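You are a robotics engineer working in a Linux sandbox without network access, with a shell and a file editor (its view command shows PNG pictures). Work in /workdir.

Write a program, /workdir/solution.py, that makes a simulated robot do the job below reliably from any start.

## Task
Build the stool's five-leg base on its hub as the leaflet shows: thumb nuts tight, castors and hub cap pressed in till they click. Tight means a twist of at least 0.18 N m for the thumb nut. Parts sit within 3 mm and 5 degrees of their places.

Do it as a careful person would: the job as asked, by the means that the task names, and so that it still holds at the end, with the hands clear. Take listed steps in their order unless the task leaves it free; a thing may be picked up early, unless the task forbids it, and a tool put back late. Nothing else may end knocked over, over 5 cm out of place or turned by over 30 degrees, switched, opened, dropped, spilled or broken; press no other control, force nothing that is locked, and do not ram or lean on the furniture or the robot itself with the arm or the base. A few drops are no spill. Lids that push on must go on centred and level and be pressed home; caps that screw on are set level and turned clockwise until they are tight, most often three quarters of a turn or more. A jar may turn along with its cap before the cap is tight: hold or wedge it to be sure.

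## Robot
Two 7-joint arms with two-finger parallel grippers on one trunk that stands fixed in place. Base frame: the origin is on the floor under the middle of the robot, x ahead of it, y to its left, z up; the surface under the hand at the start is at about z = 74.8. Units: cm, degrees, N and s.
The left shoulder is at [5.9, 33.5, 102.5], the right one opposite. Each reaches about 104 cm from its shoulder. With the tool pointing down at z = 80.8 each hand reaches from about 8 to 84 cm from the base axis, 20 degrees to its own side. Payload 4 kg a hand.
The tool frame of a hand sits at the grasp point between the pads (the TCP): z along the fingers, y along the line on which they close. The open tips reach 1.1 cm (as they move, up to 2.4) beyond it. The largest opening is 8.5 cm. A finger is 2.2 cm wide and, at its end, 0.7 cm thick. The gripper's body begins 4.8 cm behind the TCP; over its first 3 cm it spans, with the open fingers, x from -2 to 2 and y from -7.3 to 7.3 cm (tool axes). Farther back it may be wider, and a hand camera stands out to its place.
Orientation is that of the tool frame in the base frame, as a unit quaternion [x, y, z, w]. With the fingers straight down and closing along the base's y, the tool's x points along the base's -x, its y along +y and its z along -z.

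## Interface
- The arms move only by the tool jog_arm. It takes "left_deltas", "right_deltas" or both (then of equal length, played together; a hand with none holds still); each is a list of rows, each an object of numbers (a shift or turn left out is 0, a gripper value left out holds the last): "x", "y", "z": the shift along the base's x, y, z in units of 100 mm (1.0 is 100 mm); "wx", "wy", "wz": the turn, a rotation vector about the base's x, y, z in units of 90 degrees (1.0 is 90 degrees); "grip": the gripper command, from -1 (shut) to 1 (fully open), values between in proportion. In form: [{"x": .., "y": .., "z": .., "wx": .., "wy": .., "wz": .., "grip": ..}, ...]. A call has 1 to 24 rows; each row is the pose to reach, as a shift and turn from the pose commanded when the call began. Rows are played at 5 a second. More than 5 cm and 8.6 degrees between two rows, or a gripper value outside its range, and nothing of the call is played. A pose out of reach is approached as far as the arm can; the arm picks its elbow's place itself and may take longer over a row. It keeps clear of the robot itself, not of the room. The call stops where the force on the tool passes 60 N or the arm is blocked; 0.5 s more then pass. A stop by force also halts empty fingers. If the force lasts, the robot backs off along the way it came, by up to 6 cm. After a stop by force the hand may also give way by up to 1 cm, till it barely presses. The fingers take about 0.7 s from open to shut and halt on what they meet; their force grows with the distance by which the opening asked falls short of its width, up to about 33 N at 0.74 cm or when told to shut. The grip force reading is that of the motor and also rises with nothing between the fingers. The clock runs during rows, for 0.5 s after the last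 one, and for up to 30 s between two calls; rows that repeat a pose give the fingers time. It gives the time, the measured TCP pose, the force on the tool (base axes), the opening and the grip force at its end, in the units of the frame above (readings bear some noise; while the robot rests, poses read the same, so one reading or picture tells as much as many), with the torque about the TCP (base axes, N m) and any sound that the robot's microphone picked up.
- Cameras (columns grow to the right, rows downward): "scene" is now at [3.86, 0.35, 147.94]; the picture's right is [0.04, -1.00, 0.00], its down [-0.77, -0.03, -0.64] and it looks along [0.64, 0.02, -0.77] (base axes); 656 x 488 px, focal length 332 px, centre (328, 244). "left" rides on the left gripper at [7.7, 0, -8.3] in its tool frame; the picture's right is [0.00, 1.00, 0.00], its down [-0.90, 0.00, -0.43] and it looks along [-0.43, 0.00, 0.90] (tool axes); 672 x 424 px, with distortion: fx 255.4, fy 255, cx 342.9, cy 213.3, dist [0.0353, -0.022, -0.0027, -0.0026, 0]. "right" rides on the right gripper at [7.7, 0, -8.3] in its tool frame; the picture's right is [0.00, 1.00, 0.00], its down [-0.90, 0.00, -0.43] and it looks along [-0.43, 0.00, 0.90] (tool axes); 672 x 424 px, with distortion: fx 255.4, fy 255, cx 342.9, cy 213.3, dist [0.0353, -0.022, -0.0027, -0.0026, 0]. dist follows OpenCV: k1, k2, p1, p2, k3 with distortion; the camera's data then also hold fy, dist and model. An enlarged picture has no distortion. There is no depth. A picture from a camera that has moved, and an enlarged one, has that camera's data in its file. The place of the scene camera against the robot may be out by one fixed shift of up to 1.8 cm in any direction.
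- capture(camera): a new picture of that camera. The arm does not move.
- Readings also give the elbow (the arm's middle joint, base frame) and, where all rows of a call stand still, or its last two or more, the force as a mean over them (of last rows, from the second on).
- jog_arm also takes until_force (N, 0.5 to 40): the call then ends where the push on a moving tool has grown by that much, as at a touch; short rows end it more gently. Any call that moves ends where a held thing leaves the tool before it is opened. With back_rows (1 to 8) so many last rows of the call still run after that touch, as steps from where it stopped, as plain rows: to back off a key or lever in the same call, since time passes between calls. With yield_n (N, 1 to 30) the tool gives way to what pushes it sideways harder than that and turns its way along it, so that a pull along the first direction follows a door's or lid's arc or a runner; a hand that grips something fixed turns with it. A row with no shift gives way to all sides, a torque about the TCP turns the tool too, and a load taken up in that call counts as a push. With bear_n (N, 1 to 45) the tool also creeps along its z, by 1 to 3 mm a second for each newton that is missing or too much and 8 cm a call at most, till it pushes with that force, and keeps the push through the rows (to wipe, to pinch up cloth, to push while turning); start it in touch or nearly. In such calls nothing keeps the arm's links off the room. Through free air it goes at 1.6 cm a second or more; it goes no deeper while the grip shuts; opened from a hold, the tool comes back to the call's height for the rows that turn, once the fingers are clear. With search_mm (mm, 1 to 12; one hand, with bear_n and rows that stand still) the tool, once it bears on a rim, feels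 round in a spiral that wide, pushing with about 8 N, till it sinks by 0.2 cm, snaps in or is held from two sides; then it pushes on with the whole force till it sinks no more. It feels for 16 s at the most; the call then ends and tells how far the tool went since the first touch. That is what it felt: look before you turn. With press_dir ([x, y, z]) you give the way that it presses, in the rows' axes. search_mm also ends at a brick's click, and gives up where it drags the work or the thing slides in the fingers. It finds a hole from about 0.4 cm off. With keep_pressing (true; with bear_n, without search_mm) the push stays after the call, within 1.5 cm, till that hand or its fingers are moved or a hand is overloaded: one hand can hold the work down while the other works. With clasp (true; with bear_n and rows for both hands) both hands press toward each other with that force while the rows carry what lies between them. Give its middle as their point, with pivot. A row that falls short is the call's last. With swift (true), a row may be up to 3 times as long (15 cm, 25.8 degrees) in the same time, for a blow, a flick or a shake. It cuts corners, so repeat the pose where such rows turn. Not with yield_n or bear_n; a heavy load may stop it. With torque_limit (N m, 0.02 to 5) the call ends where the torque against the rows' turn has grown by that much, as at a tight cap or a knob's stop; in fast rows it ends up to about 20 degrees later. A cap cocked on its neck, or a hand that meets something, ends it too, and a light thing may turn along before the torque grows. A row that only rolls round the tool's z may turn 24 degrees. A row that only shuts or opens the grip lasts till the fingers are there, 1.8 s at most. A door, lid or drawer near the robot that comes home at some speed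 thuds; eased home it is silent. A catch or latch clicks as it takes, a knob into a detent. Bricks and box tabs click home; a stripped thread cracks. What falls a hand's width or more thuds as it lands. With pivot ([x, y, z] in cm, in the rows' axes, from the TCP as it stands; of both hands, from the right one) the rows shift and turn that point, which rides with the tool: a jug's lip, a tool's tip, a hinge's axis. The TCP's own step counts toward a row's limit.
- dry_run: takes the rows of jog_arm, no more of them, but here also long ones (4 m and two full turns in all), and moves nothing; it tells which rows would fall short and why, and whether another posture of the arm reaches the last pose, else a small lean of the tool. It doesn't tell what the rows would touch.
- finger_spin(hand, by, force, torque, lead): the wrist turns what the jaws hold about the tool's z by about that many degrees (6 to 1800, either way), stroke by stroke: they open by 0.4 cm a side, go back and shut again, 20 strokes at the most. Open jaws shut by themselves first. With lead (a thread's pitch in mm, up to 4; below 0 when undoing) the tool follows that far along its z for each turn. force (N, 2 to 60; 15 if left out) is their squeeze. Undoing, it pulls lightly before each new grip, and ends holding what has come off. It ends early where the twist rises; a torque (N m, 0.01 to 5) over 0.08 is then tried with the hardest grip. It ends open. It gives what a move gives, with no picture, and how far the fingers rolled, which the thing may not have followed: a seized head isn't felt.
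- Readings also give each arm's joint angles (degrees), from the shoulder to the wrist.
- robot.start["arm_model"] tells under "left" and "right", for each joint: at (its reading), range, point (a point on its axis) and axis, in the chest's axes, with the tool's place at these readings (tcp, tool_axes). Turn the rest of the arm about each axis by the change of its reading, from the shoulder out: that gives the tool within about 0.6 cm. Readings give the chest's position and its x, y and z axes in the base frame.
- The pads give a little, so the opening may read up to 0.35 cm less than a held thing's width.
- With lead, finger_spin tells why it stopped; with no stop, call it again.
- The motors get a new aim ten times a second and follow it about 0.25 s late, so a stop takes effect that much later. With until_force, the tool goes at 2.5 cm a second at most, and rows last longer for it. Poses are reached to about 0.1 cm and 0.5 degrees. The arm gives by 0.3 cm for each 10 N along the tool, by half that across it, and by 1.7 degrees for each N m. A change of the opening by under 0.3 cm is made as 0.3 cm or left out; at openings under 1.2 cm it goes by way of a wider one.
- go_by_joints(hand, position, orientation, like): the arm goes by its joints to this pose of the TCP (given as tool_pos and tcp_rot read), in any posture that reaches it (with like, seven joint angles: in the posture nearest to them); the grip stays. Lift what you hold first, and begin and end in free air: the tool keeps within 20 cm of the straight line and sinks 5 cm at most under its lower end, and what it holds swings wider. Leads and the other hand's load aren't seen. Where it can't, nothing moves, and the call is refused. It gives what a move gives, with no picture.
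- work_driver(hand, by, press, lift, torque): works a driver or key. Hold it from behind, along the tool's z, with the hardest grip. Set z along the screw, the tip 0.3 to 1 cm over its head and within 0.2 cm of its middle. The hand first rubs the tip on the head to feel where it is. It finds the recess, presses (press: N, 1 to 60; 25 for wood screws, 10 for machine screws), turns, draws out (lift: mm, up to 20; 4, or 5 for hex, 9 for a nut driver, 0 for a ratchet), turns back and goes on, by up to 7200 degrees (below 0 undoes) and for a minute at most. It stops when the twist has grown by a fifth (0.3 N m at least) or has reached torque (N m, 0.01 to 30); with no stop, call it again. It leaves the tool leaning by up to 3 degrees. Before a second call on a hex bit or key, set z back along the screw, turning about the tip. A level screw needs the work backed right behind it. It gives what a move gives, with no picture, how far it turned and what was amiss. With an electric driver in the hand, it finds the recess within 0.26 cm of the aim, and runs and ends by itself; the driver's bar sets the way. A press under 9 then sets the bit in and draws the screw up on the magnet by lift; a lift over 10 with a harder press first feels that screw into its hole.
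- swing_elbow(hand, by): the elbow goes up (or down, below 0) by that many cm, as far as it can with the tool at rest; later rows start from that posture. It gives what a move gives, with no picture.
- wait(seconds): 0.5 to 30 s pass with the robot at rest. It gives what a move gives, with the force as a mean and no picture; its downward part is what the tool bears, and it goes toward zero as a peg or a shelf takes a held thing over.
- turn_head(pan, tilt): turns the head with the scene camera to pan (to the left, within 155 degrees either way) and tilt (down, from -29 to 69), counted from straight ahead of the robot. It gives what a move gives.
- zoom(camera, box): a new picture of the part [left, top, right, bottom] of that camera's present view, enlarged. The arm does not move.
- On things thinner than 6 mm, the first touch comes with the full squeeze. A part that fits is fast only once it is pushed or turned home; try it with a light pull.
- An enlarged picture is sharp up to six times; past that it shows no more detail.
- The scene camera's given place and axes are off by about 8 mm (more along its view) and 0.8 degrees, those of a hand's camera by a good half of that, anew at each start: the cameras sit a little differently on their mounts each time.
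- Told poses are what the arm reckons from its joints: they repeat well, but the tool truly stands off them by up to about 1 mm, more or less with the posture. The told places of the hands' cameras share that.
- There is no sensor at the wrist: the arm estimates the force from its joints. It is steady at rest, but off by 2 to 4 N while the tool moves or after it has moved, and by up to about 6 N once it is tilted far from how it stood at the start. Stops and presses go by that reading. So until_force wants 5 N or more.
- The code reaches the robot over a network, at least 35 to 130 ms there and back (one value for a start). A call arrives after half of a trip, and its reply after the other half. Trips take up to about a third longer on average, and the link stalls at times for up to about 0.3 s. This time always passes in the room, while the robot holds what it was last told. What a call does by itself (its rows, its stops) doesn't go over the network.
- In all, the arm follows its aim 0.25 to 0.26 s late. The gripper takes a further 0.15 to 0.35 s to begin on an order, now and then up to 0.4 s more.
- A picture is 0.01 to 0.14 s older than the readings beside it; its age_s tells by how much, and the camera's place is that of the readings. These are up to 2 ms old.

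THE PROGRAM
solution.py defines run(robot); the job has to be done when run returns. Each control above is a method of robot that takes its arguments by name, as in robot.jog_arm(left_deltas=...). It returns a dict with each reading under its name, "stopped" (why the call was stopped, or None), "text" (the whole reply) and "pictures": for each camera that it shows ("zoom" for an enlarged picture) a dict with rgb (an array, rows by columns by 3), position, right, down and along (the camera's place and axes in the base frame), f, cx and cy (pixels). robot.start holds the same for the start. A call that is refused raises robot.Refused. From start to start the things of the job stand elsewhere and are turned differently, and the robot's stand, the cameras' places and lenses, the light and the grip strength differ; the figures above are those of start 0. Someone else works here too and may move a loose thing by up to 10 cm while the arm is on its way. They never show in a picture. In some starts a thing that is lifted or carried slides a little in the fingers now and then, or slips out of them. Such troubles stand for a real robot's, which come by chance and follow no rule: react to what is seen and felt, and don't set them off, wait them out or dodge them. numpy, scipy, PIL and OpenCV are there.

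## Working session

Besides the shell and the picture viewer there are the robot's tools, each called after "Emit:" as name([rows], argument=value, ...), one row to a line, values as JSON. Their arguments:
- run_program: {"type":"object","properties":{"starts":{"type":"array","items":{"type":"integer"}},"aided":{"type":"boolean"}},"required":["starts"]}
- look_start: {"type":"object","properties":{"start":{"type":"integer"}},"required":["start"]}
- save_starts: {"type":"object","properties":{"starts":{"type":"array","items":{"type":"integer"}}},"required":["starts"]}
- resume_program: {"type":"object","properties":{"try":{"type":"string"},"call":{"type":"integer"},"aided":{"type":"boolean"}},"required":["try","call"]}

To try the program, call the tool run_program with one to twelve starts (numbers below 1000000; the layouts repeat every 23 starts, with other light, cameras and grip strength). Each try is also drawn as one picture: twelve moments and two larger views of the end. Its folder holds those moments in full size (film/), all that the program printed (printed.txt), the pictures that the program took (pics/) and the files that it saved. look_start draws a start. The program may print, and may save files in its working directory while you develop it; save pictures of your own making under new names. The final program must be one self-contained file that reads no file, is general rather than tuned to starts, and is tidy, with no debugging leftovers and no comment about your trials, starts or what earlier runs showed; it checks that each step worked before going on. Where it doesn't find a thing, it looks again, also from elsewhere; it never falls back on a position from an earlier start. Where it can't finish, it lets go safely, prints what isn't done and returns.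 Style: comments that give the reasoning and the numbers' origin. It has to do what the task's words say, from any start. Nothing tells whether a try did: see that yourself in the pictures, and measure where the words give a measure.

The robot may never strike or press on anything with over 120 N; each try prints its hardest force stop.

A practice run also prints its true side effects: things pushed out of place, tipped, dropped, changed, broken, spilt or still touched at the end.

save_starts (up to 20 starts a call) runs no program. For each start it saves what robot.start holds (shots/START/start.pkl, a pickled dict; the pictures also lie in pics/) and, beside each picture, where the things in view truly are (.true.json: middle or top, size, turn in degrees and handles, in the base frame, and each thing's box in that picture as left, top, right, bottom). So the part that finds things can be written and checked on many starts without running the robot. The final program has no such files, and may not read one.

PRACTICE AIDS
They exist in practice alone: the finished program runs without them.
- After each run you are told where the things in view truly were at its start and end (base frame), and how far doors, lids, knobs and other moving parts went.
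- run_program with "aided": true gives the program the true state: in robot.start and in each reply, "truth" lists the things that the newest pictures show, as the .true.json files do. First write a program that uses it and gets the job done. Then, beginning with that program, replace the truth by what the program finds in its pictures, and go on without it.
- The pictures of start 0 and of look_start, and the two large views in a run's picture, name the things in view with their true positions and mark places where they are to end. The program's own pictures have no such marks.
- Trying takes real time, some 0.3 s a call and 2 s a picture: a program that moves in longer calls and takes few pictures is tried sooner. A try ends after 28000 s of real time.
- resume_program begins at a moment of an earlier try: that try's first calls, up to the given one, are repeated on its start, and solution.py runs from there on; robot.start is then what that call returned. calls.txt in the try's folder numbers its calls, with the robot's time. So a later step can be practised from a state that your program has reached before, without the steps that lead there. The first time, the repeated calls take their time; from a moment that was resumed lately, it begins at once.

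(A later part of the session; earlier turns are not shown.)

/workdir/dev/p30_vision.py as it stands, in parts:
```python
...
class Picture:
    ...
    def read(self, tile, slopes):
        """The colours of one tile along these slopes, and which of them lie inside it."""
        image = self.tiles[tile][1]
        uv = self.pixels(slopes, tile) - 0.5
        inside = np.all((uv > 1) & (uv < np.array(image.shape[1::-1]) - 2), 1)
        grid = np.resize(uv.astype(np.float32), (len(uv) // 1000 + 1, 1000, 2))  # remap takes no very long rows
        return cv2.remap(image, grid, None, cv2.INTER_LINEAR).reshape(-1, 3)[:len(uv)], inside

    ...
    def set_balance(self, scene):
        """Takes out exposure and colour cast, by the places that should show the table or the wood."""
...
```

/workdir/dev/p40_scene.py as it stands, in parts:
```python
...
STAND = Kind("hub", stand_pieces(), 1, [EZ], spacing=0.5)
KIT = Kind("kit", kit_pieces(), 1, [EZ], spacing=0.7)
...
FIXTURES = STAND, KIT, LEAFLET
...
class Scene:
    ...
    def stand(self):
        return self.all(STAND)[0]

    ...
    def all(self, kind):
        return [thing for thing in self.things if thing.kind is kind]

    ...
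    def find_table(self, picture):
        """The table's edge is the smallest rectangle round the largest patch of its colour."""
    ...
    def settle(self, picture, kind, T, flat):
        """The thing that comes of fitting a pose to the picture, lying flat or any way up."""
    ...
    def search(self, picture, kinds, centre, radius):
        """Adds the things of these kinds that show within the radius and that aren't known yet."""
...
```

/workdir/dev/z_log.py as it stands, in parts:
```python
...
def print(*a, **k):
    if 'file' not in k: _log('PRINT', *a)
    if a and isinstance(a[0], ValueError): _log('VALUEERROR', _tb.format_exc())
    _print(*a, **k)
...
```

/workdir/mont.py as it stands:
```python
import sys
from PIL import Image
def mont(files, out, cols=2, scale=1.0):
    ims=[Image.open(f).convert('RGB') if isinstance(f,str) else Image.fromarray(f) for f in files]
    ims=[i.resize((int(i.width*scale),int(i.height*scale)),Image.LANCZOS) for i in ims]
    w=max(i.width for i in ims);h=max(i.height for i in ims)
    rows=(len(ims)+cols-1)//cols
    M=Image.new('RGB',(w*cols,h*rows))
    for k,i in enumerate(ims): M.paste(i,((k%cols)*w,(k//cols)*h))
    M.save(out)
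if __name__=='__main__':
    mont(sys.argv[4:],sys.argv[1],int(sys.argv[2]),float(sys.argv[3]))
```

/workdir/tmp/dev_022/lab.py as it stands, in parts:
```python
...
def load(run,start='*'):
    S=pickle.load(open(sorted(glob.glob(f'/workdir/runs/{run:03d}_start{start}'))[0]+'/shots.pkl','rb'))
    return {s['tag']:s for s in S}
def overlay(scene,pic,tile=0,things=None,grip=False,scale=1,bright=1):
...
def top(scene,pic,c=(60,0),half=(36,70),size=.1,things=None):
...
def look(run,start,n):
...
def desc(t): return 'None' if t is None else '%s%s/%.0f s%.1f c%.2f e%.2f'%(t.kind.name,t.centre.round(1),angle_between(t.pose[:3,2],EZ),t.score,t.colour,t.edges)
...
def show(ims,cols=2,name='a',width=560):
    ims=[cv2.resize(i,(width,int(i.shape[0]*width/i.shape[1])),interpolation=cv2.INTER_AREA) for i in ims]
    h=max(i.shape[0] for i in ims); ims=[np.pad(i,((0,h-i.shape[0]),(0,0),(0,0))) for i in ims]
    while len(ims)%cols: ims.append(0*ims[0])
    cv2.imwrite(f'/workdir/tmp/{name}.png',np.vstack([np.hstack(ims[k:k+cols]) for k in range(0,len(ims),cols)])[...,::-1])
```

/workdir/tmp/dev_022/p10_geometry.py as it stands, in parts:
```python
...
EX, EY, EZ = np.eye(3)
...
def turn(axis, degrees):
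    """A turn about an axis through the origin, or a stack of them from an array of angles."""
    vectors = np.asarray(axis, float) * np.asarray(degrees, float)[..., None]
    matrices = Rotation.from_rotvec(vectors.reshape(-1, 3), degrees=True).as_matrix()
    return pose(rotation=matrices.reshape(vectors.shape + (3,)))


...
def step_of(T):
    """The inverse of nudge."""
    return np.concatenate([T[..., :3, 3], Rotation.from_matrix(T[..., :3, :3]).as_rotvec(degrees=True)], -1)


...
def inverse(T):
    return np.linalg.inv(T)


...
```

```bash
cd /workdir && cat dev/lab.py dev/z_log.py; ./ev.sh 23 81 0 40
```

```text
import sys,glob,pickle,time,json
sys.path.insert(0,'/workdir')
from mont import mont
for f in sorted(glob.glob('/workdir/dev/p[0-9][0-9]_*.py')): exec(compile(open(f).read(),f,'exec'))
np.set_printoptions(precision=2,suppress=True,linewidth=170)
def load(run,start='*'):
    S=pickle.load(open(sorted(glob.glob(f'/workdir/runs/{run:03d}_start{start}'))[0]+'/shots.pkl','rb'))
    return {s['tag']:s for s in S}
def overlay(scene,pic,tile=0,things=None,grip=False,scale=1,bright=1):
    im=np.clip(pic.tiles[tile][1]*pic.balance*bright,0,255).astype(np.uint8)
    im=cv2.resize(im,None,fx=scale,fy=scale,interpolation=cv2.INTER_CUBIC)
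    B=[(t.kind.shape,t.pose) for t in (scene.things if things is None else things)]+([pic.gripper] if grip and pic.gripper else [])
    for sh,T in B:
        if sh is (pic.gripper or [0])[0]: P=sh.edge_points[sh.cast(carried(inverse(T),pic.eye),sh.edge_points-carried(inverse(T),pic.eye))[0]>.99]
        else: P=sh.outline(carried(inverse(T),pic.eye),2000)[0]
        for u in (pic.pixels(pic.slopes(carried(T,P)),tile)*scale-.5): cv2.circle(im,(int(u[0]*16),int(u[1]*16)),8,(255,0,255),-1,cv2.LINE_AA,4)
    return im
def top(scene,pic,c=(60,0),half=(36,70),size=.1,things=None):
    x,y=np.meshgrid(np.arange(half[0],-half[0],-size)+c[0],np.arange(half[1],-half[1],-size)+c[1],indexing='ij')
    z=scene.table_height+1.5
    im=np.clip(pic.colours(np.stack([x,y,0*x+z],-1))[0],0,255).astype(np.uint8)
    def px(P):
        P=pic.eye+(P-pic.eye)*((z-pic.eye[2])/(P[:,2:]-pic.eye[2])); return np.c_[(half[1]+c[1]-P[:,1])/size,(half[0]+c[0]-P[:,0])/size]
    for t in (scene.things if things is None else things):
        sh=t.kind.shape
        for u in px(carried(t.pose,sh.outline(carried(inverse(t.pose),pic.eye),2000)[0])): cv2.circle(im,(int(u[0]*16),int(u[1]*16)),6,(255,0,255),-1,cv2.LINE_AA,4)
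    cv2.polylines(im,[px(np.c_[scene.table,[scene.table_height]*4]).astype(np.int32)],True,(255,255,0))
    return im
def head(s):
    S=load(10 if s in(3,8,9) else 11,s); pic=Picture(Camera('scene'),S['full'])
    for t in S:
        if t[0]=='t' and t!='truth': pic.add(S[t])
    tr=S['truth']['truth']
    while isinstance(tr,dict): tr=tr.get('things') or tr.get('scene')
    return S,pic,tr

def tpose(t):
    return np.array(t['centre'])
NAMES={'stool leg':LEG,'clamp ring':RING,'thumb nut':NUT,'stool castor':CASTOR,'hub cap':CAP}
def tcentre(th):
    return carried(th.pose,{LEG:(6.25,0,1.2),CASTOR:(0,0,-1.4),NUT:(0,0,1.2),RING:(0,0,.6),CAP:(0,0,.9)}[th.kind])
def survey0(s):
    S,pic,tr=head(s); sc=Scene(0)
    pic.set_balance(sc); sc.find_table(pic); pic.set_balance(sc)
    sc.search(pic,FIXTURES,(60,0),75); pic.set_balance(sc)
    sc.refresh(pic,np.array([60.,0,75]),65)
    return S,pic,tr,sc
def compare(sc,tr,tol=.6,ttol=8,align=True):
    pairs=[]; out=[]
    for t in tr:
        k=NAMES.get(t['name']); L=sc.all(k)
        if not L: out.append('MISSING '+t['name']); continue
        th=min(L,key=lambda th:np.linalg.norm(tcentre(th)-t['centre'])); pairs.append((t,th,tcentre(th)-t['centre']))
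    D=np.array([p[2] for p in pairs]); A=np.array([[1,*p[0]['centre'][:2]] for p in pairs])
    if align:
        w=(np.linalg.norm(D-np.median(D,0),axis=1)<1.5)*1.
        for _ in range(4):
            R=D-A@np.linalg.lstsq(A*w[:,None],D*w[:,None],rcond=None)[0]; w=1/(1+(np.linalg.norm(R,axis=1)/.3)**2)
        D=R
    for (t,th,_),d in zip(pairs,D):
        tilt=angle_between(th.pose[:3,2],EZ); dy=wrapped(heading(th.pose[:3,0])-t['yaw']) if th.kind is LEG else 0
        if np.linalg.norm(d)>tol or abs(tilt-t['tilt'])>ttol or abs(dy)>4: out.append('%s@%s d%s tilt %.0f/%d dy %.0f c%.1f e%.2f'%(th.kind.name,t['centre'],d.round(1),tilt,t['tilt'],dy,th.colour,th.edges))
    return out

KINDS={k.name:k for k in FIXTURES+PARTS}
def look(run,start,n):
    fs=sorted(glob.glob(f'/workdir/runs/{run:03d}_start{start}/look*.pkl')); f=min(fs,key=lambda f:abs(int(f[-8:-4])-n))
    d=pickle.load(open(f,'rb')); sc=Scene(d.get('bearing',-36 if int(start)%23==17 else 0)); sc.table,sc.table_height=d['table'],d['h']
    for name,T,fixed,e in d['things']:
        t=Thing(KINDS[name],T); t.fixed=fixed; t.edges=t.trust=e; sc.things.append(t)
    sc.ground=Heights(sc,[t for t in sc.things if t.fixed])
    tiles=[dict(s,rgb=cv2.imdecode(s['rgb'],1)) for s in d['tiles']]
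    cam=Camera(d['cam']); cam.mount=d['mount']
    pic=Picture(cam,tiles[0],d['offset'],(gripper_shape(round(d['opening'],1)),d['tool']) if d['tool'] is not None else None)
    for s in tiles[1:]: pic.add(s)
    pic.set_balance(sc)
    if d['tool'] is None: pic.set_balance(sc)
    return sc,pic,d
def desc(t): return 'None' if t is None else '%s%s/%.0f s%.1f c%.2f e%.2f'%(t.kind.name,t.centre.round(1),angle_between(t.pose[:3,2],EZ),t.score,t.colour,t.edges)
def near(sc,kind,p): return min(sc.all(kind),key=lambda t:np.linalg.norm(t.centre[:len(p)]-p))
def show(ims,cols=2,name='a',width=560):
    ims=[cv2.resize(i,(width,int(i.shape[0]*width/i.shape[1])),interpolation=cv2.INTER_AREA) for i in ims]
    h=max(i.shape[0] for i in ims); ims=[np.pad(i,((0,h-i.shape[0]),(0,0),(0,0))) for i in ims]
    while len(ims)%cols: ims.append(0*ims[0])
    cv2.imwrite(f'/workdir/tmp/{name}.png',np.vstack([np.hstack(ims[k:k+cols]) for k in range(0,len(ims),cols)])[...,::-1])


# ======================= development logging (not part of the solution) =======================
import pickle as _pk, time as _tm, traceback as _tb, sys as _sys
np.set_printoptions(precision=2, suppress=True, linewidth=200)
_LOG = open('log.txt', 'w', buffering=1); _CALLS = open('calls.log', 'w', buffering=1)
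_D = dict(n=0, job=None, truth=None, t0=_tm.time(), clock=0)
def _log(*a): print('#%d t%.0f' % (_D['n'], _D['clock']), *a, file=_LOG)
_print = print
def print(*a, **k):
    if 'file' not in k: _log('PRINT', *a)
    if a and isinstance(a[0], ValueError): _log('VALUEERROR', _tb.format_exc())
    _print(*a, **k)
def _wrap(cls, name, before=None, after=None):
    f = getattr(cls, name)
    def g(self, *a, **k):
        c = before(self, *a, **k) if before else None
        r = f(self, *a, **k)
        if after: after(self, r, c, *a, **k)
        return r
    setattr(cls, name, g)
def _after_call(self, r, c, control, **k):
    _D['n'] += 1; _D['clock'] = r.get('clock', _D['clock'])
    if r.get('truth'): _D['truth'] = r['truth']
    h = k.get('hand') or next((x[:-7] for x in k if x.endswith('_deltas')), None)
    opt = {a: b for a, b in k.items() if not a.endswith('_deltas') and a not in ('hand', 'box')}
    rows = k.get(str(h) + '_deltas')
    s = '%d t%.0f %s %s %s %s' % (_D['n'], _D['clock'], control, h or '', len(rows) if rows else '', opt or '')
    if rows and 'grip' in rows[0]: s += ' grip %.1f' % ((rows[0]['grip'] + 1) * 4.25)
    if h and h + '_tool_pos' in r: s += ' p%s F%s T%s w%s q%s' % (r[h + '_tool_pos'], r[h + '_force'], r[h + '_torque'], r[h + '_grip_width'], np.round(r[h + '_joint angles']).astype(int).tolist())
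    ex = {a: b for a, b in r.items() if not a.startswith(('left_', 'right_', 'chest', 'head', 'stopped')) and 'allow' not in a and a not in ('text', 'pictures', 'clock', 'truth')}
    print(s, r.get('stopped') or '', ex or '', file=_CALLS)
    if r.get('heard'): _log('   heard', r['heard'])
    if any('short' in a for a in r): _log('   short', [b for a, b in r.items() if 'short' in a][0][-170:])
    if r.get('stopped') and 'until_force' not in k and control != 'finger_spin': _log('   stopped', r['stopped'][:150], {a: b for a, b in ex.items() if 'went' in a})
    if control == 'finger_spin': _log('   spin', r.get('fingers rolled'), r.get('stopped'))
_wrap(Link, 'call', after=_after_call)
def _state():
    j = _D['job']
    return dict(things=[(t.kind.name, t.pose.copy(), t.fixed, t.trust) for t in j.scene.things], table=j.scene.table, h=j.scene.table_height, bearing=j.scene.bearing)
def _after_pic(self, p, c, camera, boxes, **known):
    tiles = [dict(s, rgb=cv2.imencode('.png', s['rgb'])[1]) for s, _ in p.tiles]
    arm = next((a for a in _D['job'].arms if a.name == camera.name), None)
    p.tag = _D['n']
    _pk.dump(dict(_state(), tiles=tiles, cam=camera.name, mount=camera.mount, offset=known.get('offset', np.zeros(3)).copy(), tool=arm and arm.tool, opening=arm and arm.opening, hold=arm and arm.hold, truth=_D['truth']), open('look%04d.pkl' % _D['n'], 'wb'))
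_wrap(Link, 'picture', after=_after_pic)
def _desc(t): return '%s%s/%.0f e%.2f' % (t.kind.name, t.centre.round(1), angle_between(t.pose[:3, 2], EZ), t.trust)
def _mv(m): return '%s %s -> %s%s c%.1f w%.1f+%.1f lean %.0f/%.0f' % (m.arm.name, _desc(m.thing), m.spot.base.kind.name if m.spot.base else 'free', m.spot.pose[:3, 3].round(0), m.cost, m.width, m.spare, lean_of(m.pick), lean_of(m.spot.pose @ m.hold))
_wrap(Job, '__init__', after=lambda s, r, c, robot: _D.update(job=s))
_wrap(Job, 'inspect', before=lambda s, m: _log('inspect', _mv(m)))
_wrap(Job, 'transfer', before=lambda s, m: _log('TRANSFER', _mv(m)))
_wrap(Job, 'look_everywhere', before=lambda s: _log('look everywhere; missing', [k.name for k in s.scene.missing(PARTS)]))
_wrap(Job, 'take', after=lambda s, r, c, m: None if r and abs(m.arm.opening - m.width) < .2 else _log('   take', r, m.arm.opening))
_wrap(Job, 'calibrate', after=lambda s, r, c, arm, first: _log('calibrated', arm.name, step_of(arm.camera.mount), arm.offset, step_of(s.scene.all(STAND)[0].pose)))
_wrap(Job, 'read_table', after=lambda s, r, c, p: _log('table', len(s.scene.things), [_desc(t) for t in s.scene.things if t.edges < .4 or t.kind in FIXTURES]))
def _tr(kind, T):
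    names = {LEG: 'stool leg', RING: 'clamp ring', NUT: 'thumb nut', CASTOR: 'stool castor', CAP: 'hub cap'}
    c = carried(T, {LEG: (6.25, 0, 1.2), CASTOR: (0, 0, -1.4), NUT: (0, 0, 1.2), RING: (0, 0, .6), CAP: (0, 0, .9)}[kind])
    L = [t for t in _D['truth'] or [] if t['name'] == names[kind]]
    if not L: return ''
    t = min(L, key=lambda t: np.linalg.norm(c - t['centre']))
    return 'true%s/%s' % ((np.array(t['centre']) - c).round(2), t['tilt'])
def _after_sight(s, r, hold, arm, thing, spot):
    _log('   in hand', step_of(inverse(arm.hold) @ hold), 'goal', (r - spot.pose)[:3, 3], _tr(thing.kind, thing.pose))
_wrap(Job, 'sight_in', before=lambda s, arm, thing, spot: arm.hold, after=_after_sight)
_wrap(Job, 'lower', after=lambda s, r, c, arm, kind, goal, spot: _log('   lower', r, step_of(inverse(goal) @ arm.tool @ inverse(arm.hold)), 'F', arm.reading('force')))
_wrap(Planner, 'refuge', after=lambda s, r, c, m: _log('   refuge', r and r.pose[:3, 3], r and r.pose[2, :3], r and lean_of(r.pose @ m.arm.hold)))
def _after_sits(s, r, c, p, thing, goal, length, degrees):
    T = fit(s.scene, [p], thing, goal, leeway((0.2, 0.2, 0.3), 3), (0.6, 0.4, 0.25, 0.15, 0.1))
    _log('   sits' if degrees < 12 else '   between', r, 'e%.2f' % np.divide(*edge_evidence(s.scene, p, thing, T)), carried(T - goal, thing.kind.shape.middle), '%.1f' % turned_apart(thing.kind, T, goal), _tr(thing.kind, goal))
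    if r and degrees < 12: _D['idle'] = 0
_wrap(Job, 'lift', after=lambda s, r, c, arm, h: r or _log('   lift stuck', arm.reading('force')))
_wrap(Job, 'sits_at', after=_after_sits)
_wrap(Scene, 'cross_check', after=lambda s, r, c, pics, t: _log('   cross', len(pics), _desc(s.things[-1]), s.things[-1].pose[2, :3], _tr(t.kind, s.things[-1].pose)))
_wrap(Job, 'review', before=lambda s: _log('review'))
_wrap(Job, 'study', before=lambda s, arm, t: _log('   study', _desc(t)))
class _Abort(Exception): pass
def _before_step(s):
    _D['idle'] = _D.get('idle', -20) + 1
    if _D["idle"] > 45: raise _Abort()
_wrap(Job, 'step', before=_before_step)
def _before_refresh(s, p, c, r): return [(t.kind, t.pose.copy(), t.centre) for t in s.loose()], _tm.process_time()
def _after_refresh(s, r, c, p, centre, radius):
    old, t0 = c; out = []
    for t in s.loose():
        d = [np.linalg.norm(t.centre - x) for k, T, x in old if k is t.kind]
        if (not d or min(d) > .6) and len(old) > 0: out.append('new ' + _desc(t))
    for k, T, x in old:
        if not any(np.linalg.norm(t.centre - x) < .6 for t in s.loose(k)): out.append('gone %s%s' % (k.name, x.round(1)))
    if out or _tm.process_time() - t0 > 8: _log('   refresh %.0fs' % (_tm.process_time() - t0), '; '.join(out))
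_wrap(Scene, 'refresh', before=_before_refresh, after=_after_refresh)
_run = run
def run(robot):
    try: _run(robot)
    except _Abort: _log('ABORT')
    except BaseException:
        _log('CRASH', _tb.format_exc()); raise
    finally: _log('end real %.0f s, %d MB' % (_tm.time() - _D['t0'], __import__('resource').getrusage(0).ru_maxrss / 1024))
#13 refresh 9s 
#13 table 20 ['hub[51.2 -7.9 78.3]/0 e0.10', 'kit[51.3 -41. 76.1]/0 e0.17', 'leaflet[85. -2.7 87.7]/0 e0.32']
#35 calibrated right [-0.39 0.07 0.99 -0.03 0.01 0.07] [0 0 0.] [50.06 -5.46 77.58 0 0 0.11]
#60 calibrated left [-0.05 -0.56 0.04 -0.13 0.01 0.16] [0.01 0.05 -0.04] [50.06 -5.46 77.58 0 0 0.11]
#60 refresh 10s 
#60 table 20 ['hub[51.6 -5.5 77.8]/0 e0.10', 'kit[56.7 -38. 75.6]/0 e0.11', 'leaflet[84.2 4.8 87.2]/0 e0.31']
#65 inspect right nut[52.1 -25.9 75.2]/0 e0.45 -> free[63. -39. 75.] c0.5 w2.6+2.0 lean 0/0
#70 refresh 2s new castor[56.9 -31.7 78.1]/3 e0.47; new nut[48.9 -26. 75.2]/0 e0.77; new nut[65.8 -19.4 75.2]/0 e0.89; new castor[50.1 -17.8 77.3]/90 e0.71; gone nut[52.1 -25.9 75.2]; gone n
#70 inspect right nut[48.9 -26. 75.2]/0 e0.77 -> free[58. -44. 75.] c0.6 w2.6+2.0 lean 0/0
#71 short row 6 (row 6: joint 7 at its end (1 is at the shoulder); short by 0.1 cm and 6.0 degrees; another posture of the arm reaches the last pose)
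#72 short row 6 (row 6: joint 7 at its end (1 is at the shoulder); short by 0.1 cm and 6.0 degrees; another posture of the arm reaches the last pose)
#72 inspect right nut[48.9 -26. 75.2]/0 e0.77 -> free[58. -44. 75.] c0.6 w2.6+2.0 lean 0/0
#77 refresh 0s new nut[36.1 -22.6 75.2]/0 e0.91; gone nut[38.8 -24.4 75.2]
#77 TRANSFER right nut[48.8 -26. 75.2]/0 e0.79 -> free[58. -44. 75.] c-0.9 w2.6+2.0 lean 0/0
#84 between True e0.79 [0.03 0.01 0.04] 0.3 true[-0.03 -0.04 0.02]/0
#90 in hand [0 -0.02 -0.03 0.01 -0.05 0 ] goal [0 0 0.] true[-0.03 0.01 -0.05]/0
#93 lower True [0.02 0.03 0 0.02 -0.2 0 ] F [-0.5, -2.3, -0.5]
#97 refresh 1s new clamp ring[40.3 -39.5 75.5]/0 e0.63; gone clamp ring[46.8 -41. 76.2]
#97 inspect right nut[36.1 -22.6 75.2]/0 e0.91 -> free[40 -24. 74.] c0.4 w2.6+2.0 lean 0/0
#103 TRANSFER right nut[36.1 -22.6 75.2]/0 e0.78 -> free[40 -24. 74.] c-1.1 w2.6+2.0 lean 0/0
#109 between True e0.83 [-0.05 0.01 0.06] 0.5 true[-0.05 -0.03 0.02]/0
#114 in hand [0.03 -0.02 0.01 0.01 -0.22 0 ] goal [0 0 0.] true[-0.11 -0.04 0 ]/0
#117 lower True [0.04 -0.02 0.06 -0.38 0.09 0 ] F [0.1, -0.3, -0.9]
#121 inspect right castor[56.9 -31.7 78.1]/3 e0.47 -> kit[64. -27. 80.] c0.2 w4.4+2.0 lean 3/0
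#126 refresh 0s new castor[56.6 -32.1 78.7]/47 e0.48; gone castor[56.9 -31.7 78.1]
#126 study castor[56.6 -32.1 78.7]/47 e0.48
#137 cross 3 castor[56.7 -31.6 78.1]/7 e0.77 [-0.1 0.06 0.99] true[-0.16 -0.17 0 ]/7
#137 inspect right castor[56.7 -31.6 78.1]/7 e0.77 -> kit[64. -27. 80.] c0.3 w4.4+2.0 lean 7/0
#142 TRANSFER right castor[56.7 -31.7 78.1]/7 e0.77 -> kit[64. -27. 80.] c-1.2 w4.4+2.0 lean 7/0
#148 between True e0.85 [0.04 0.1 0.02] 3.7 true[-0.18 -0.14 -0.01]/7
#153 in hand [0.03 0 0.03 -0.05 0 0 ] goal [0.04 -0.03 0 ] true[0.01 -0.18 -0.05]/0
#158 lower False [-0.28 0.04 2.01 -0.76 0.45 -0.27] F [0.1, -2.3, 2.5]
#161 in hand [-0.02 0.02 0.01 0.04 0 -0.03] goal [0.01 -0.01 0 ] true[0 -0.25 -0.09]/1
#166 lower False [-0.45 0.07 2. -0.25 0.1 0.02] F [0.1, -4.5, 1.8]
#169 in hand [-0.01 -0.02 0 -0.18 0 -0.2 ] goal [0 -0.05 0 ] true[-0.03 -0.22 -0.13]/1
#174 lower False [-0.33 0.13 1.97 -0.58 0.27 -0.19] F [1.5, -0.1, 3.2]
#175 PRINT the castor doesn't go in; it is set down to be taken anew
#175 refuge [49.63 -57.91 76.29] [-0.74 0 0.68] 47.309589224395346
#180 in hand [-0.01 0 0.04 0.05 0 0.08] goal [0 0 0.] true[0.01 0.17 0.13]/48
#183 lower True [0.01 0.03 -0.03 0 -0.16 0.18] F [-1.1, -0.6, 2.9]
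```

```bash
cd /workdir && cat > tmp/k1.py <<'E'
exec(open('dev/lab.py').read())
sc,pic,d=look(23,81,60)
print([desc(t) for t in sc.things if t.kind in FIXTURES])
sc2,pic2,d2=look(23,81,65)
kit=sc2.all(KIT)[0]; print(step_of(kit.pose))
sc3,pic3,d3=look(23,81,70)
print(step_of(sc3.all(KIT)[0].pose))
show([top(sc2,pic,(55,-25),(28,40)),overlay(sc3,pic2,0,[sc3.all(KIT)[0]])],1,width=800)
E
python tmp/k1.py; ls runs/023_start81 | head -20
```

```text
['hub[51.6 -5.5 77.8]/0 s0.0 c0.00 e0.10', 'kit[ 56.8 -38.1  75.6]/0 s0.0 c0.00 e0.17', 'leaflet[84.1  5.  87.2]/0 s0.0 c0.00 e0.32']
[ 55.23 -29.8   73.98  -0.    -0.     8.59]
[ 56.42 -29.7   73.98  -0.    -0.     6.92]
calls.log
calls.txt
film
film.png
log.txt
look0013.pkl
look0017.pkl
look0020.pkl
look0024.pkl
look0028.pkl
look0031.pkl
look0035.pkl
look0042.pkl
look0047.pkl
look0050.pkl
look0053.pkl
look0056.pkl
look0060.pkl
look0065.pkl
look0070.pkl
```

View /workdir/tmp/a.png

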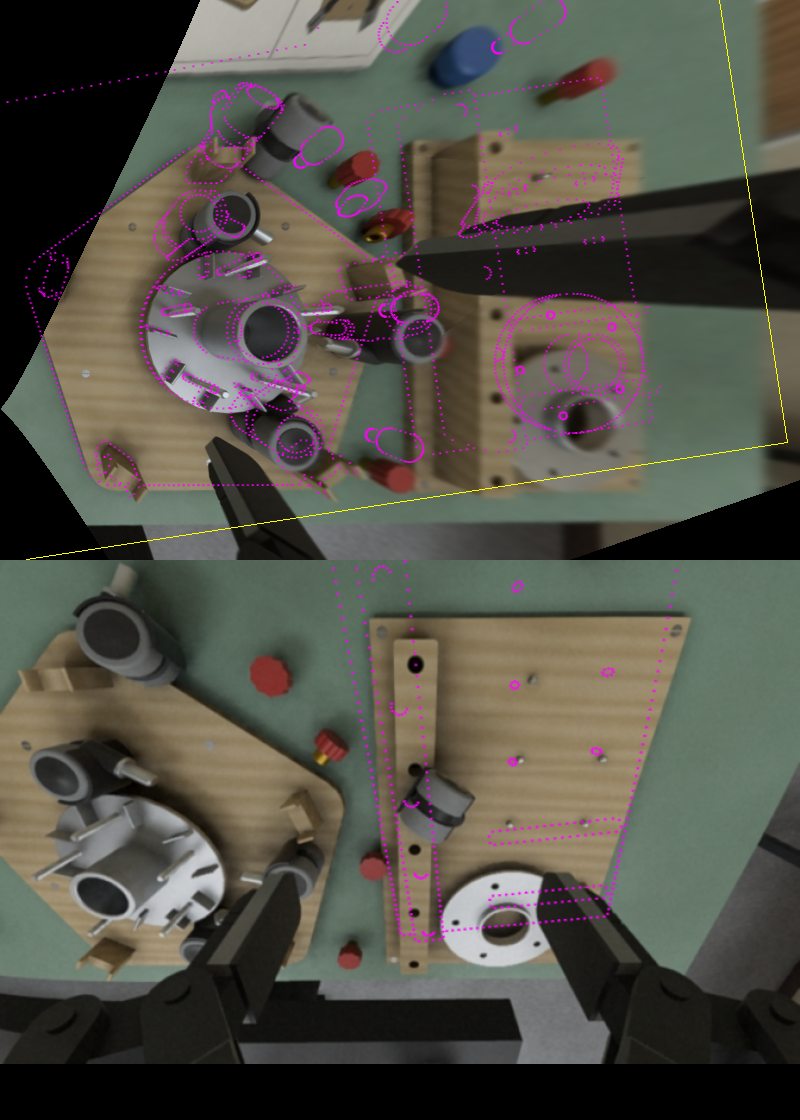

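```bash
cd /workdir && cat > tmp/k1.py <<'E'
exec(open('dev/lab.py').read())
sc,pic,d=look(23,81,13)
sc1,pic1,d1=look(23,81,17)
for t in sc1.things:
    if t.kind in FIXTURES: print(t.kind.name,step_of(t.pose))
show([top(sc1,pic,(55,-15),(28,45),things=[t for t in sc1.things if t.kind in FIXTURES])],1,width=900)
for f in sorted(glob.glob('runs/02[1-3]_start*/look0017.pkl')+glob.glob('runs/02[1-3]_start*/look001[4-69].pkl')+glob.glob('runs/02[1-3]_start*/look0018.pkl')):
    d=pickle.load(open(f,'rb'))
    if not d['things']: continue
    last=pickle.load(open(sorted(glob.glob(f.rsplit('/',1)[0]+'/look*.pkl'))[-1],'rb'))
    g=lambda d,n: step_of(next(T for k,T,*_ in d['things'] if k==n))[[0,1,5]]
    print(f[5:16],'hub',g(last,'hub')-g(d,'hub'),'kit',g(last,'kit')-g(d,'kit'),'kit in hub',step_of(inverse(next(T for k,T,*_ in last['things'] if k=='hub'))@next(T for k,T,*_ in last['things'] if k=='kit'))[[0,1,5]])
E
python tmp/k1.py
```

```text
hub [49.74 -7.67 78.1  -0.    0.   -8.92]
kit [ 51.13 -32.66  74.5   -0.     0.    -0.19]
leaflet [77.27 -2.93 74.5   0.   -0.    2.04]
021_start21 hub [-0.54 -0.14 -0.18] kit [-0.51 -0.12  0.11] kit in hub [  1.47 -24.57   0.08]
021_start22 hub [-1.39 -1.21  0.5 ] kit [-1.57 -0.94  0.44] kit in hub [  1.25 -24.5    0.04]
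021_start23 hub [-0.92  0.62  0.51] kit [-0.83  0.64 -0.16] kit in hub [  1.26 -24.51  -0.02]
021_start35 hub [ 0.22  0.14 -1.27] kit [0.27 0.75 0.28] kit in hub [  1.23 -24.52  -0.02]
021_start36 hub [ 0.91  0.31 -0.08] kit [ 0.67  0.19 -0.13] kit in hub [  1.32 -24.5   -0.  ]
021_start37 hub [-1.71 -1.34 -0.65] kit [-1.59 -0.17 -2.  ] kit in hub [  1.45 -24.53  -0.08]
021_start40 hub [ 0.63  0.57 -0.29] kit [-0.1   0.61 -0.28] kit in hub [  1.33 -24.52  -0.04]
021_start40 hub [ 0.63  0.57 -0.29] kit [-0.1   0.61 -0.28] kit in hub [  1.33 -24.52  -0.04]
021_start41 hub [-0.09 -0.96 -0.12] kit [ 0.18 -0.11 -0.49] kit in hub [  1.41 -24.5   -0.01]
021_start42 hub [-0.31 -1.21 -0.27] kit [-0.36 -1.25 -0.57] kit in hub [  1.33 -24.54  -0.03]
022_start47 hub [ 0.03 -0.26  1.57] kit [0.34 0.01 1.12] kit in hub [  1.3  -24.54   0.05]
022_start48 hub [-0.93  0.52 -0.4 ] kit [-1.43  1.02  0.31] kit in hub [  1.21 -24.48   0.06]
022_start49 hub [ 0.67  0.41 -0.06] kit [ 0.35  1.2  -0.38] kit in hub [  1.34 -24.48   0.01]
022_start50 hub [ 2.14 -1.13  0.11] kit [ 2.05 -1.46 -0.29] kit in hub [  1.41 -24.5   -0.02]
022_start51 hub [ 0.71 -0.87  0.03] kit [ 0.57 -0.82 -0.41] kit in hub [  1.11 -24.5   -0.09]
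022_start52 hub [0.44 1.57 1.13] kit [0.5  1.54 0.17] kit in hub [  1.27 -24.51   0.  ]
022_start53 hub [-1.19  0.73  0.33] kit [-0.42  1.19  0.61] kit in hub [  1.34 -24.8   -0.05]
022_start54 hub [ 0.17 -0.67 -0.53] kit [ 0.14 -0.42 -0.56] kit in hub [  1.5  -24.53   0.03]
022_start55 hub [ 0.66 -0.84  0.44] kit [ 0.37 -1.06 -0.88] kit in hub [  1.59 -24.49  -0.01]
022_start56 hub [-0.51 -0.47 -0.53] kit [-0.5  -0.52 -0.54] kit in hub [  1.58 -24.51   0.01]
022_start57 hub [-0.36 -0.65 -0.3 ] kit [-0.64 -0.21  0.1 ] kit in hub [  1.37 -24.54   0.07]
022_start61 hub [ 0.25 -0.43  0.12] kit [ 0.39 -0.47 -0.19] kit in hub [  1.3  -24.48  -0.03]
023_start62 hub [-1.75  0.26 -0.02] kit [-1.95  0.62  0.1 ] kit in hub [  1.27 -24.52   0.03]
023_start64 hub [0.04 0.31 0.33] kit [ 0.12 -0.43  1.16] kit in hub [  1.49 -24.54   0.03]
023_start66 hub [ 0.6  -0.18  0.24] kit [ 0.3  -0.28 -0.25] kit in hub [  1.17 -24.53   0.03]
023_start68 hub [ 0.02  0.21 -0.57] kit [-0.38 -0.14 -0.54] kit in hub [  1.37 -24.53  -0.03]
023_start71 hub [-0.02  2.87 -0.06] kit [-0.27  3.4   0.09] kit in hub [  1.35 -24.53   0.  ]
023_start73 hub [-0.65  0.09  0.96] kit [-0.2   0.23  0.82] kit in hub [  1.28 -24.52   0.01]
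023_start79 hub [0.62 0.52 1.07] kit [1.3  0.67 0.71] kit in hub [  1.44 -24.53   0.06]
023_start79 hub [0.62 0.52 1.07] kit [1.3  0.67 0.71] kit in hub [  1.44 -24.53   0.06]
023_start81 hub [0.32 2.21 9.03] kit [5.29 2.96 7.11] kit in hub [  6.32 -24.25   6.81]
023_start84 hub [-0.9   0.47 -0.8 ] kit [-1.    0.92 -0.27] kit in hub [  1.64 -24.56   0.13]
```

View /workdir/tmp/a.png

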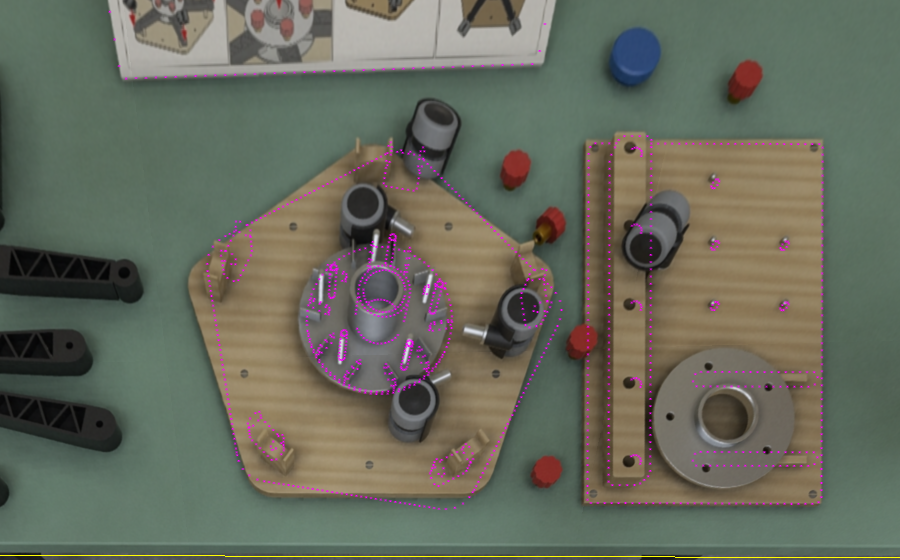

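```bash
cd /workdir && cat > tmp/k2.py <<'E'
exec(open('dev/lab.py').read())
sc,pic,d=look(23,81,13)
pic.set_balance(sc); sc.find_table(pic); pic.set_balance(sc)
of=Scene.settle
def s(self,picture,kind,T,flat):
    r=of(self,picture,kind,T,flat); print(kind.name,step_of(T)[[0,1,5]],'->',step_of(r.pose)[[0,1,5]],'%.0f c%.2f e%.2f'%(r.score,r.colour,r.edges)); return r
Scene.settle=s
sc.search(pic,FIXTURES,sc.middle,70)
T=sc.stand.pose; sc.things.remove(sc.stand)
for y in (3,6,9,12,18,24): sc.settle(pic,STAND,T@turn(EZ,y),True)
print(STAND.cell,KIT.cell)
E
python tmp/k2.py; grep -n -E "PRINT|heard|slip|left the" runs/023_start79/log.txt | cut -c1-200 | head -20;  grep -n -E "PRINT|heard|slip|left the" runs/023_start73/log.txt | cut -c1-200 | head -30
```

```text
hub [ 50.14  -9.35 -22.33] -> [ 49.99  -8.03 -10.18] 1966 c2.37 e0.18
hub [ 49.63  -8.59 -33.14] -> [ 49.74  -6.97 -32.69] 1753 c2.10 e0.19
hub [ 48.4  -9.8 -14.5] -> [ 49.4   -8.88 -15.8 ] 1721 c2.09 e0.15
hub [ 48.98  -9.67 -17.65] -> [ 49.78  -8.06 -10.39] 1964 c2.37 e0.17
kit [ 52.74 -32.77  -3.22] -> [ 51.14 -32.66  -0.2 ] 1590 c2.28 e0.33
kit [ 48.35 -33.25  13.77] -> [ 51.13 -32.66  -0.2 ] 1600 c2.28 e0.37
kit [ 50.58 -32.68   9.85] -> [ 51.13 -32.66  -0.2 ] 1602 c2.28 e0.37
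kit [ 53.02 -32.16 -15.29] -> [ 51.13 -32.66  -0.2 ] 1600 c2.28 e0.37
kit [ 52.02 -32.33  -0.43] -> [ 51.14 -32.66  -0.2 ] 1592 c2.28 e0.33
kit [ 50.39 -33.72   5.34] -> [ 51.14 -32.66  -0.21] 1591 c2.28 e0.33
kit [ 47.46 -32.5   16.83] -> [ 51.13 -32.66  -0.21] 1600 c2.28 e0.37
kit [ 53.37 -33.91 -15.26] -> [ 51.13 -32.66  -0.21] 1599 c2.28 e0.36
leaflet [77.06 -4.08  1.56] -> [77.27 -2.93  2.04] 1724 c0.83 e0.64
leaflet [77.56 -1.31 -5.17] -> [77.27 -2.93  2.04] 1724 c0.83 e0.64
leaflet [77.4  -3.1  15.75] -> [77.27 -2.93  2.04] 1715 c0.83 e0.64
leaflet [ 77.84   2.79 -24.79] -> [77.27 -2.93  2.03] 1715 c0.83 e0.64
hub [49.99 -8.03 -7.18] -> [49.93 -6.84  0.49] 2312 c2.64 e0.36
hub [49.99 -8.03 -4.18] -> [49.93 -6.84  0.48] 2311 c2.64 e0.36
hub [49.99 -8.03 -1.18] -> [49.93 -6.84  0.48] 2311 c2.64 e0.36
hub [49.99 -8.03  1.82] -> [49.93 -6.84  0.48] 2312 c2.64 e0.36
hub [49.99 -8.03  7.82] -> [49.93 -6.84  0.48] 2309 c2.64 e0.36
hub [49.99 -8.03 13.82] -> [49.93 -6.84  0.47] 2312 c2.64 e0.36
1.4551041848219062 1.535956334745522
192:#726 t2165    heard snap
199:#752 t2199    heard snap
204:#771 t2225    stopped stopped in row 17 (right hand): the held thing left the tool; the commanded pose is now the measured one {}
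205:#771 t2225 PRINT a part slipped out of the fingers
216:#807 t2273    heard snap
237:#873 t2383    heard snap
244:#895 t2426 PRINT there is no way to go on with the castor
247:#905 t2438 PRINT there is no way to go on with the castor
250:#912 t2438 PRINT there is no way to go on with the castor
253:#919 t2438 PRINT there is no way to go on with the castor
256:#926 t2438 PRINT there is no way to go on with the castor
259:#933 t2438 PRINT there is no way to go on with the castor
262:#940 t2438 PRINT there is no way to go on with the castor
265:#947 t2438 PRINT there is no way to go on with the castor
268:#954 t2438 PRINT there is no way to go on with the castor
271:#961 t2438 PRINT there is no way to go on with the castor
274:#968 t2438 PRINT there is no way to go on with the castor
277:#975 t2438 PRINT there is no way to go on with the castor
280:#982 t2438 PRINT there is no way to go on with the castor
283:#989 t2438 PRINT there is no way to go on with the castor
27:#153 t316    heard thud
42:#221 t426    stopped stopped in row 4 (left hand): the held thing left the tool; the commanded pose is now the measured one {}
43:#221 t426 PRINT a part slipped out of the fingers
75:#350 t626    stopped stopped in row 1 (left hand): the held thing left the tool; the commanded pose is now the measured one {}
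76:#350 t626 PRINT a part slipped out of the fingers
172:#637 t2008    heard snap
186:#692 t2099    heard snap
191:#714 t2136    stopped stopped in row 6 (right hand): the held thing left the tool; the commanded pose is now the measured one {}
192:#714 t2136 PRINT a part slipped out of the fingers
210:#857 t2403    heard snap
224:#915 t2507    heard snap
238:#1004 t2675 PRINT there is no way to go on with the castor
243:#1041 t2733 PRINT there is no way to go on with the castor
248:#1078 t2787 PRINT there is no way to go on with the castor
253:#1117 t2855 PRINT there is no way to go on with the castor
258:#1157 t2944 PRINT there is no way to go on with the castor
263:#1196 t3028 PRINT there is no way to go on with the castor
268:#1234 t3081 PRINT there is no way to go on with the castor
273:#1273 t3142 PRINT there is no way to go on with the castor
278:#1310 t3213 PRINT there is no way to go on with the castor
283:#1347 t3280 PRINT there is no way to go on with the castor
288:#1383 t3347 PRINT there is no way to go on with the castor
293:#1420 t3410 PRINT there is no way to go on with the castor
298:#1456 t3474 PRINT there is no way to go on with the castor
303:#1494 t3552 PRINT there is no way to go on with the castor
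308:#1532 t3628 PRINT there is no way to go on with the castor
313:#1568 t3691 PRINT there is no way to go on with the castor
318:#1607 t3761 PRINT there is no way to go on with the castor
323:#1645 t3816 PRINT there is no way to go on with the castor
328:#1685 t3895 PRINT Not done: castor, 1 of 5 not in place
```

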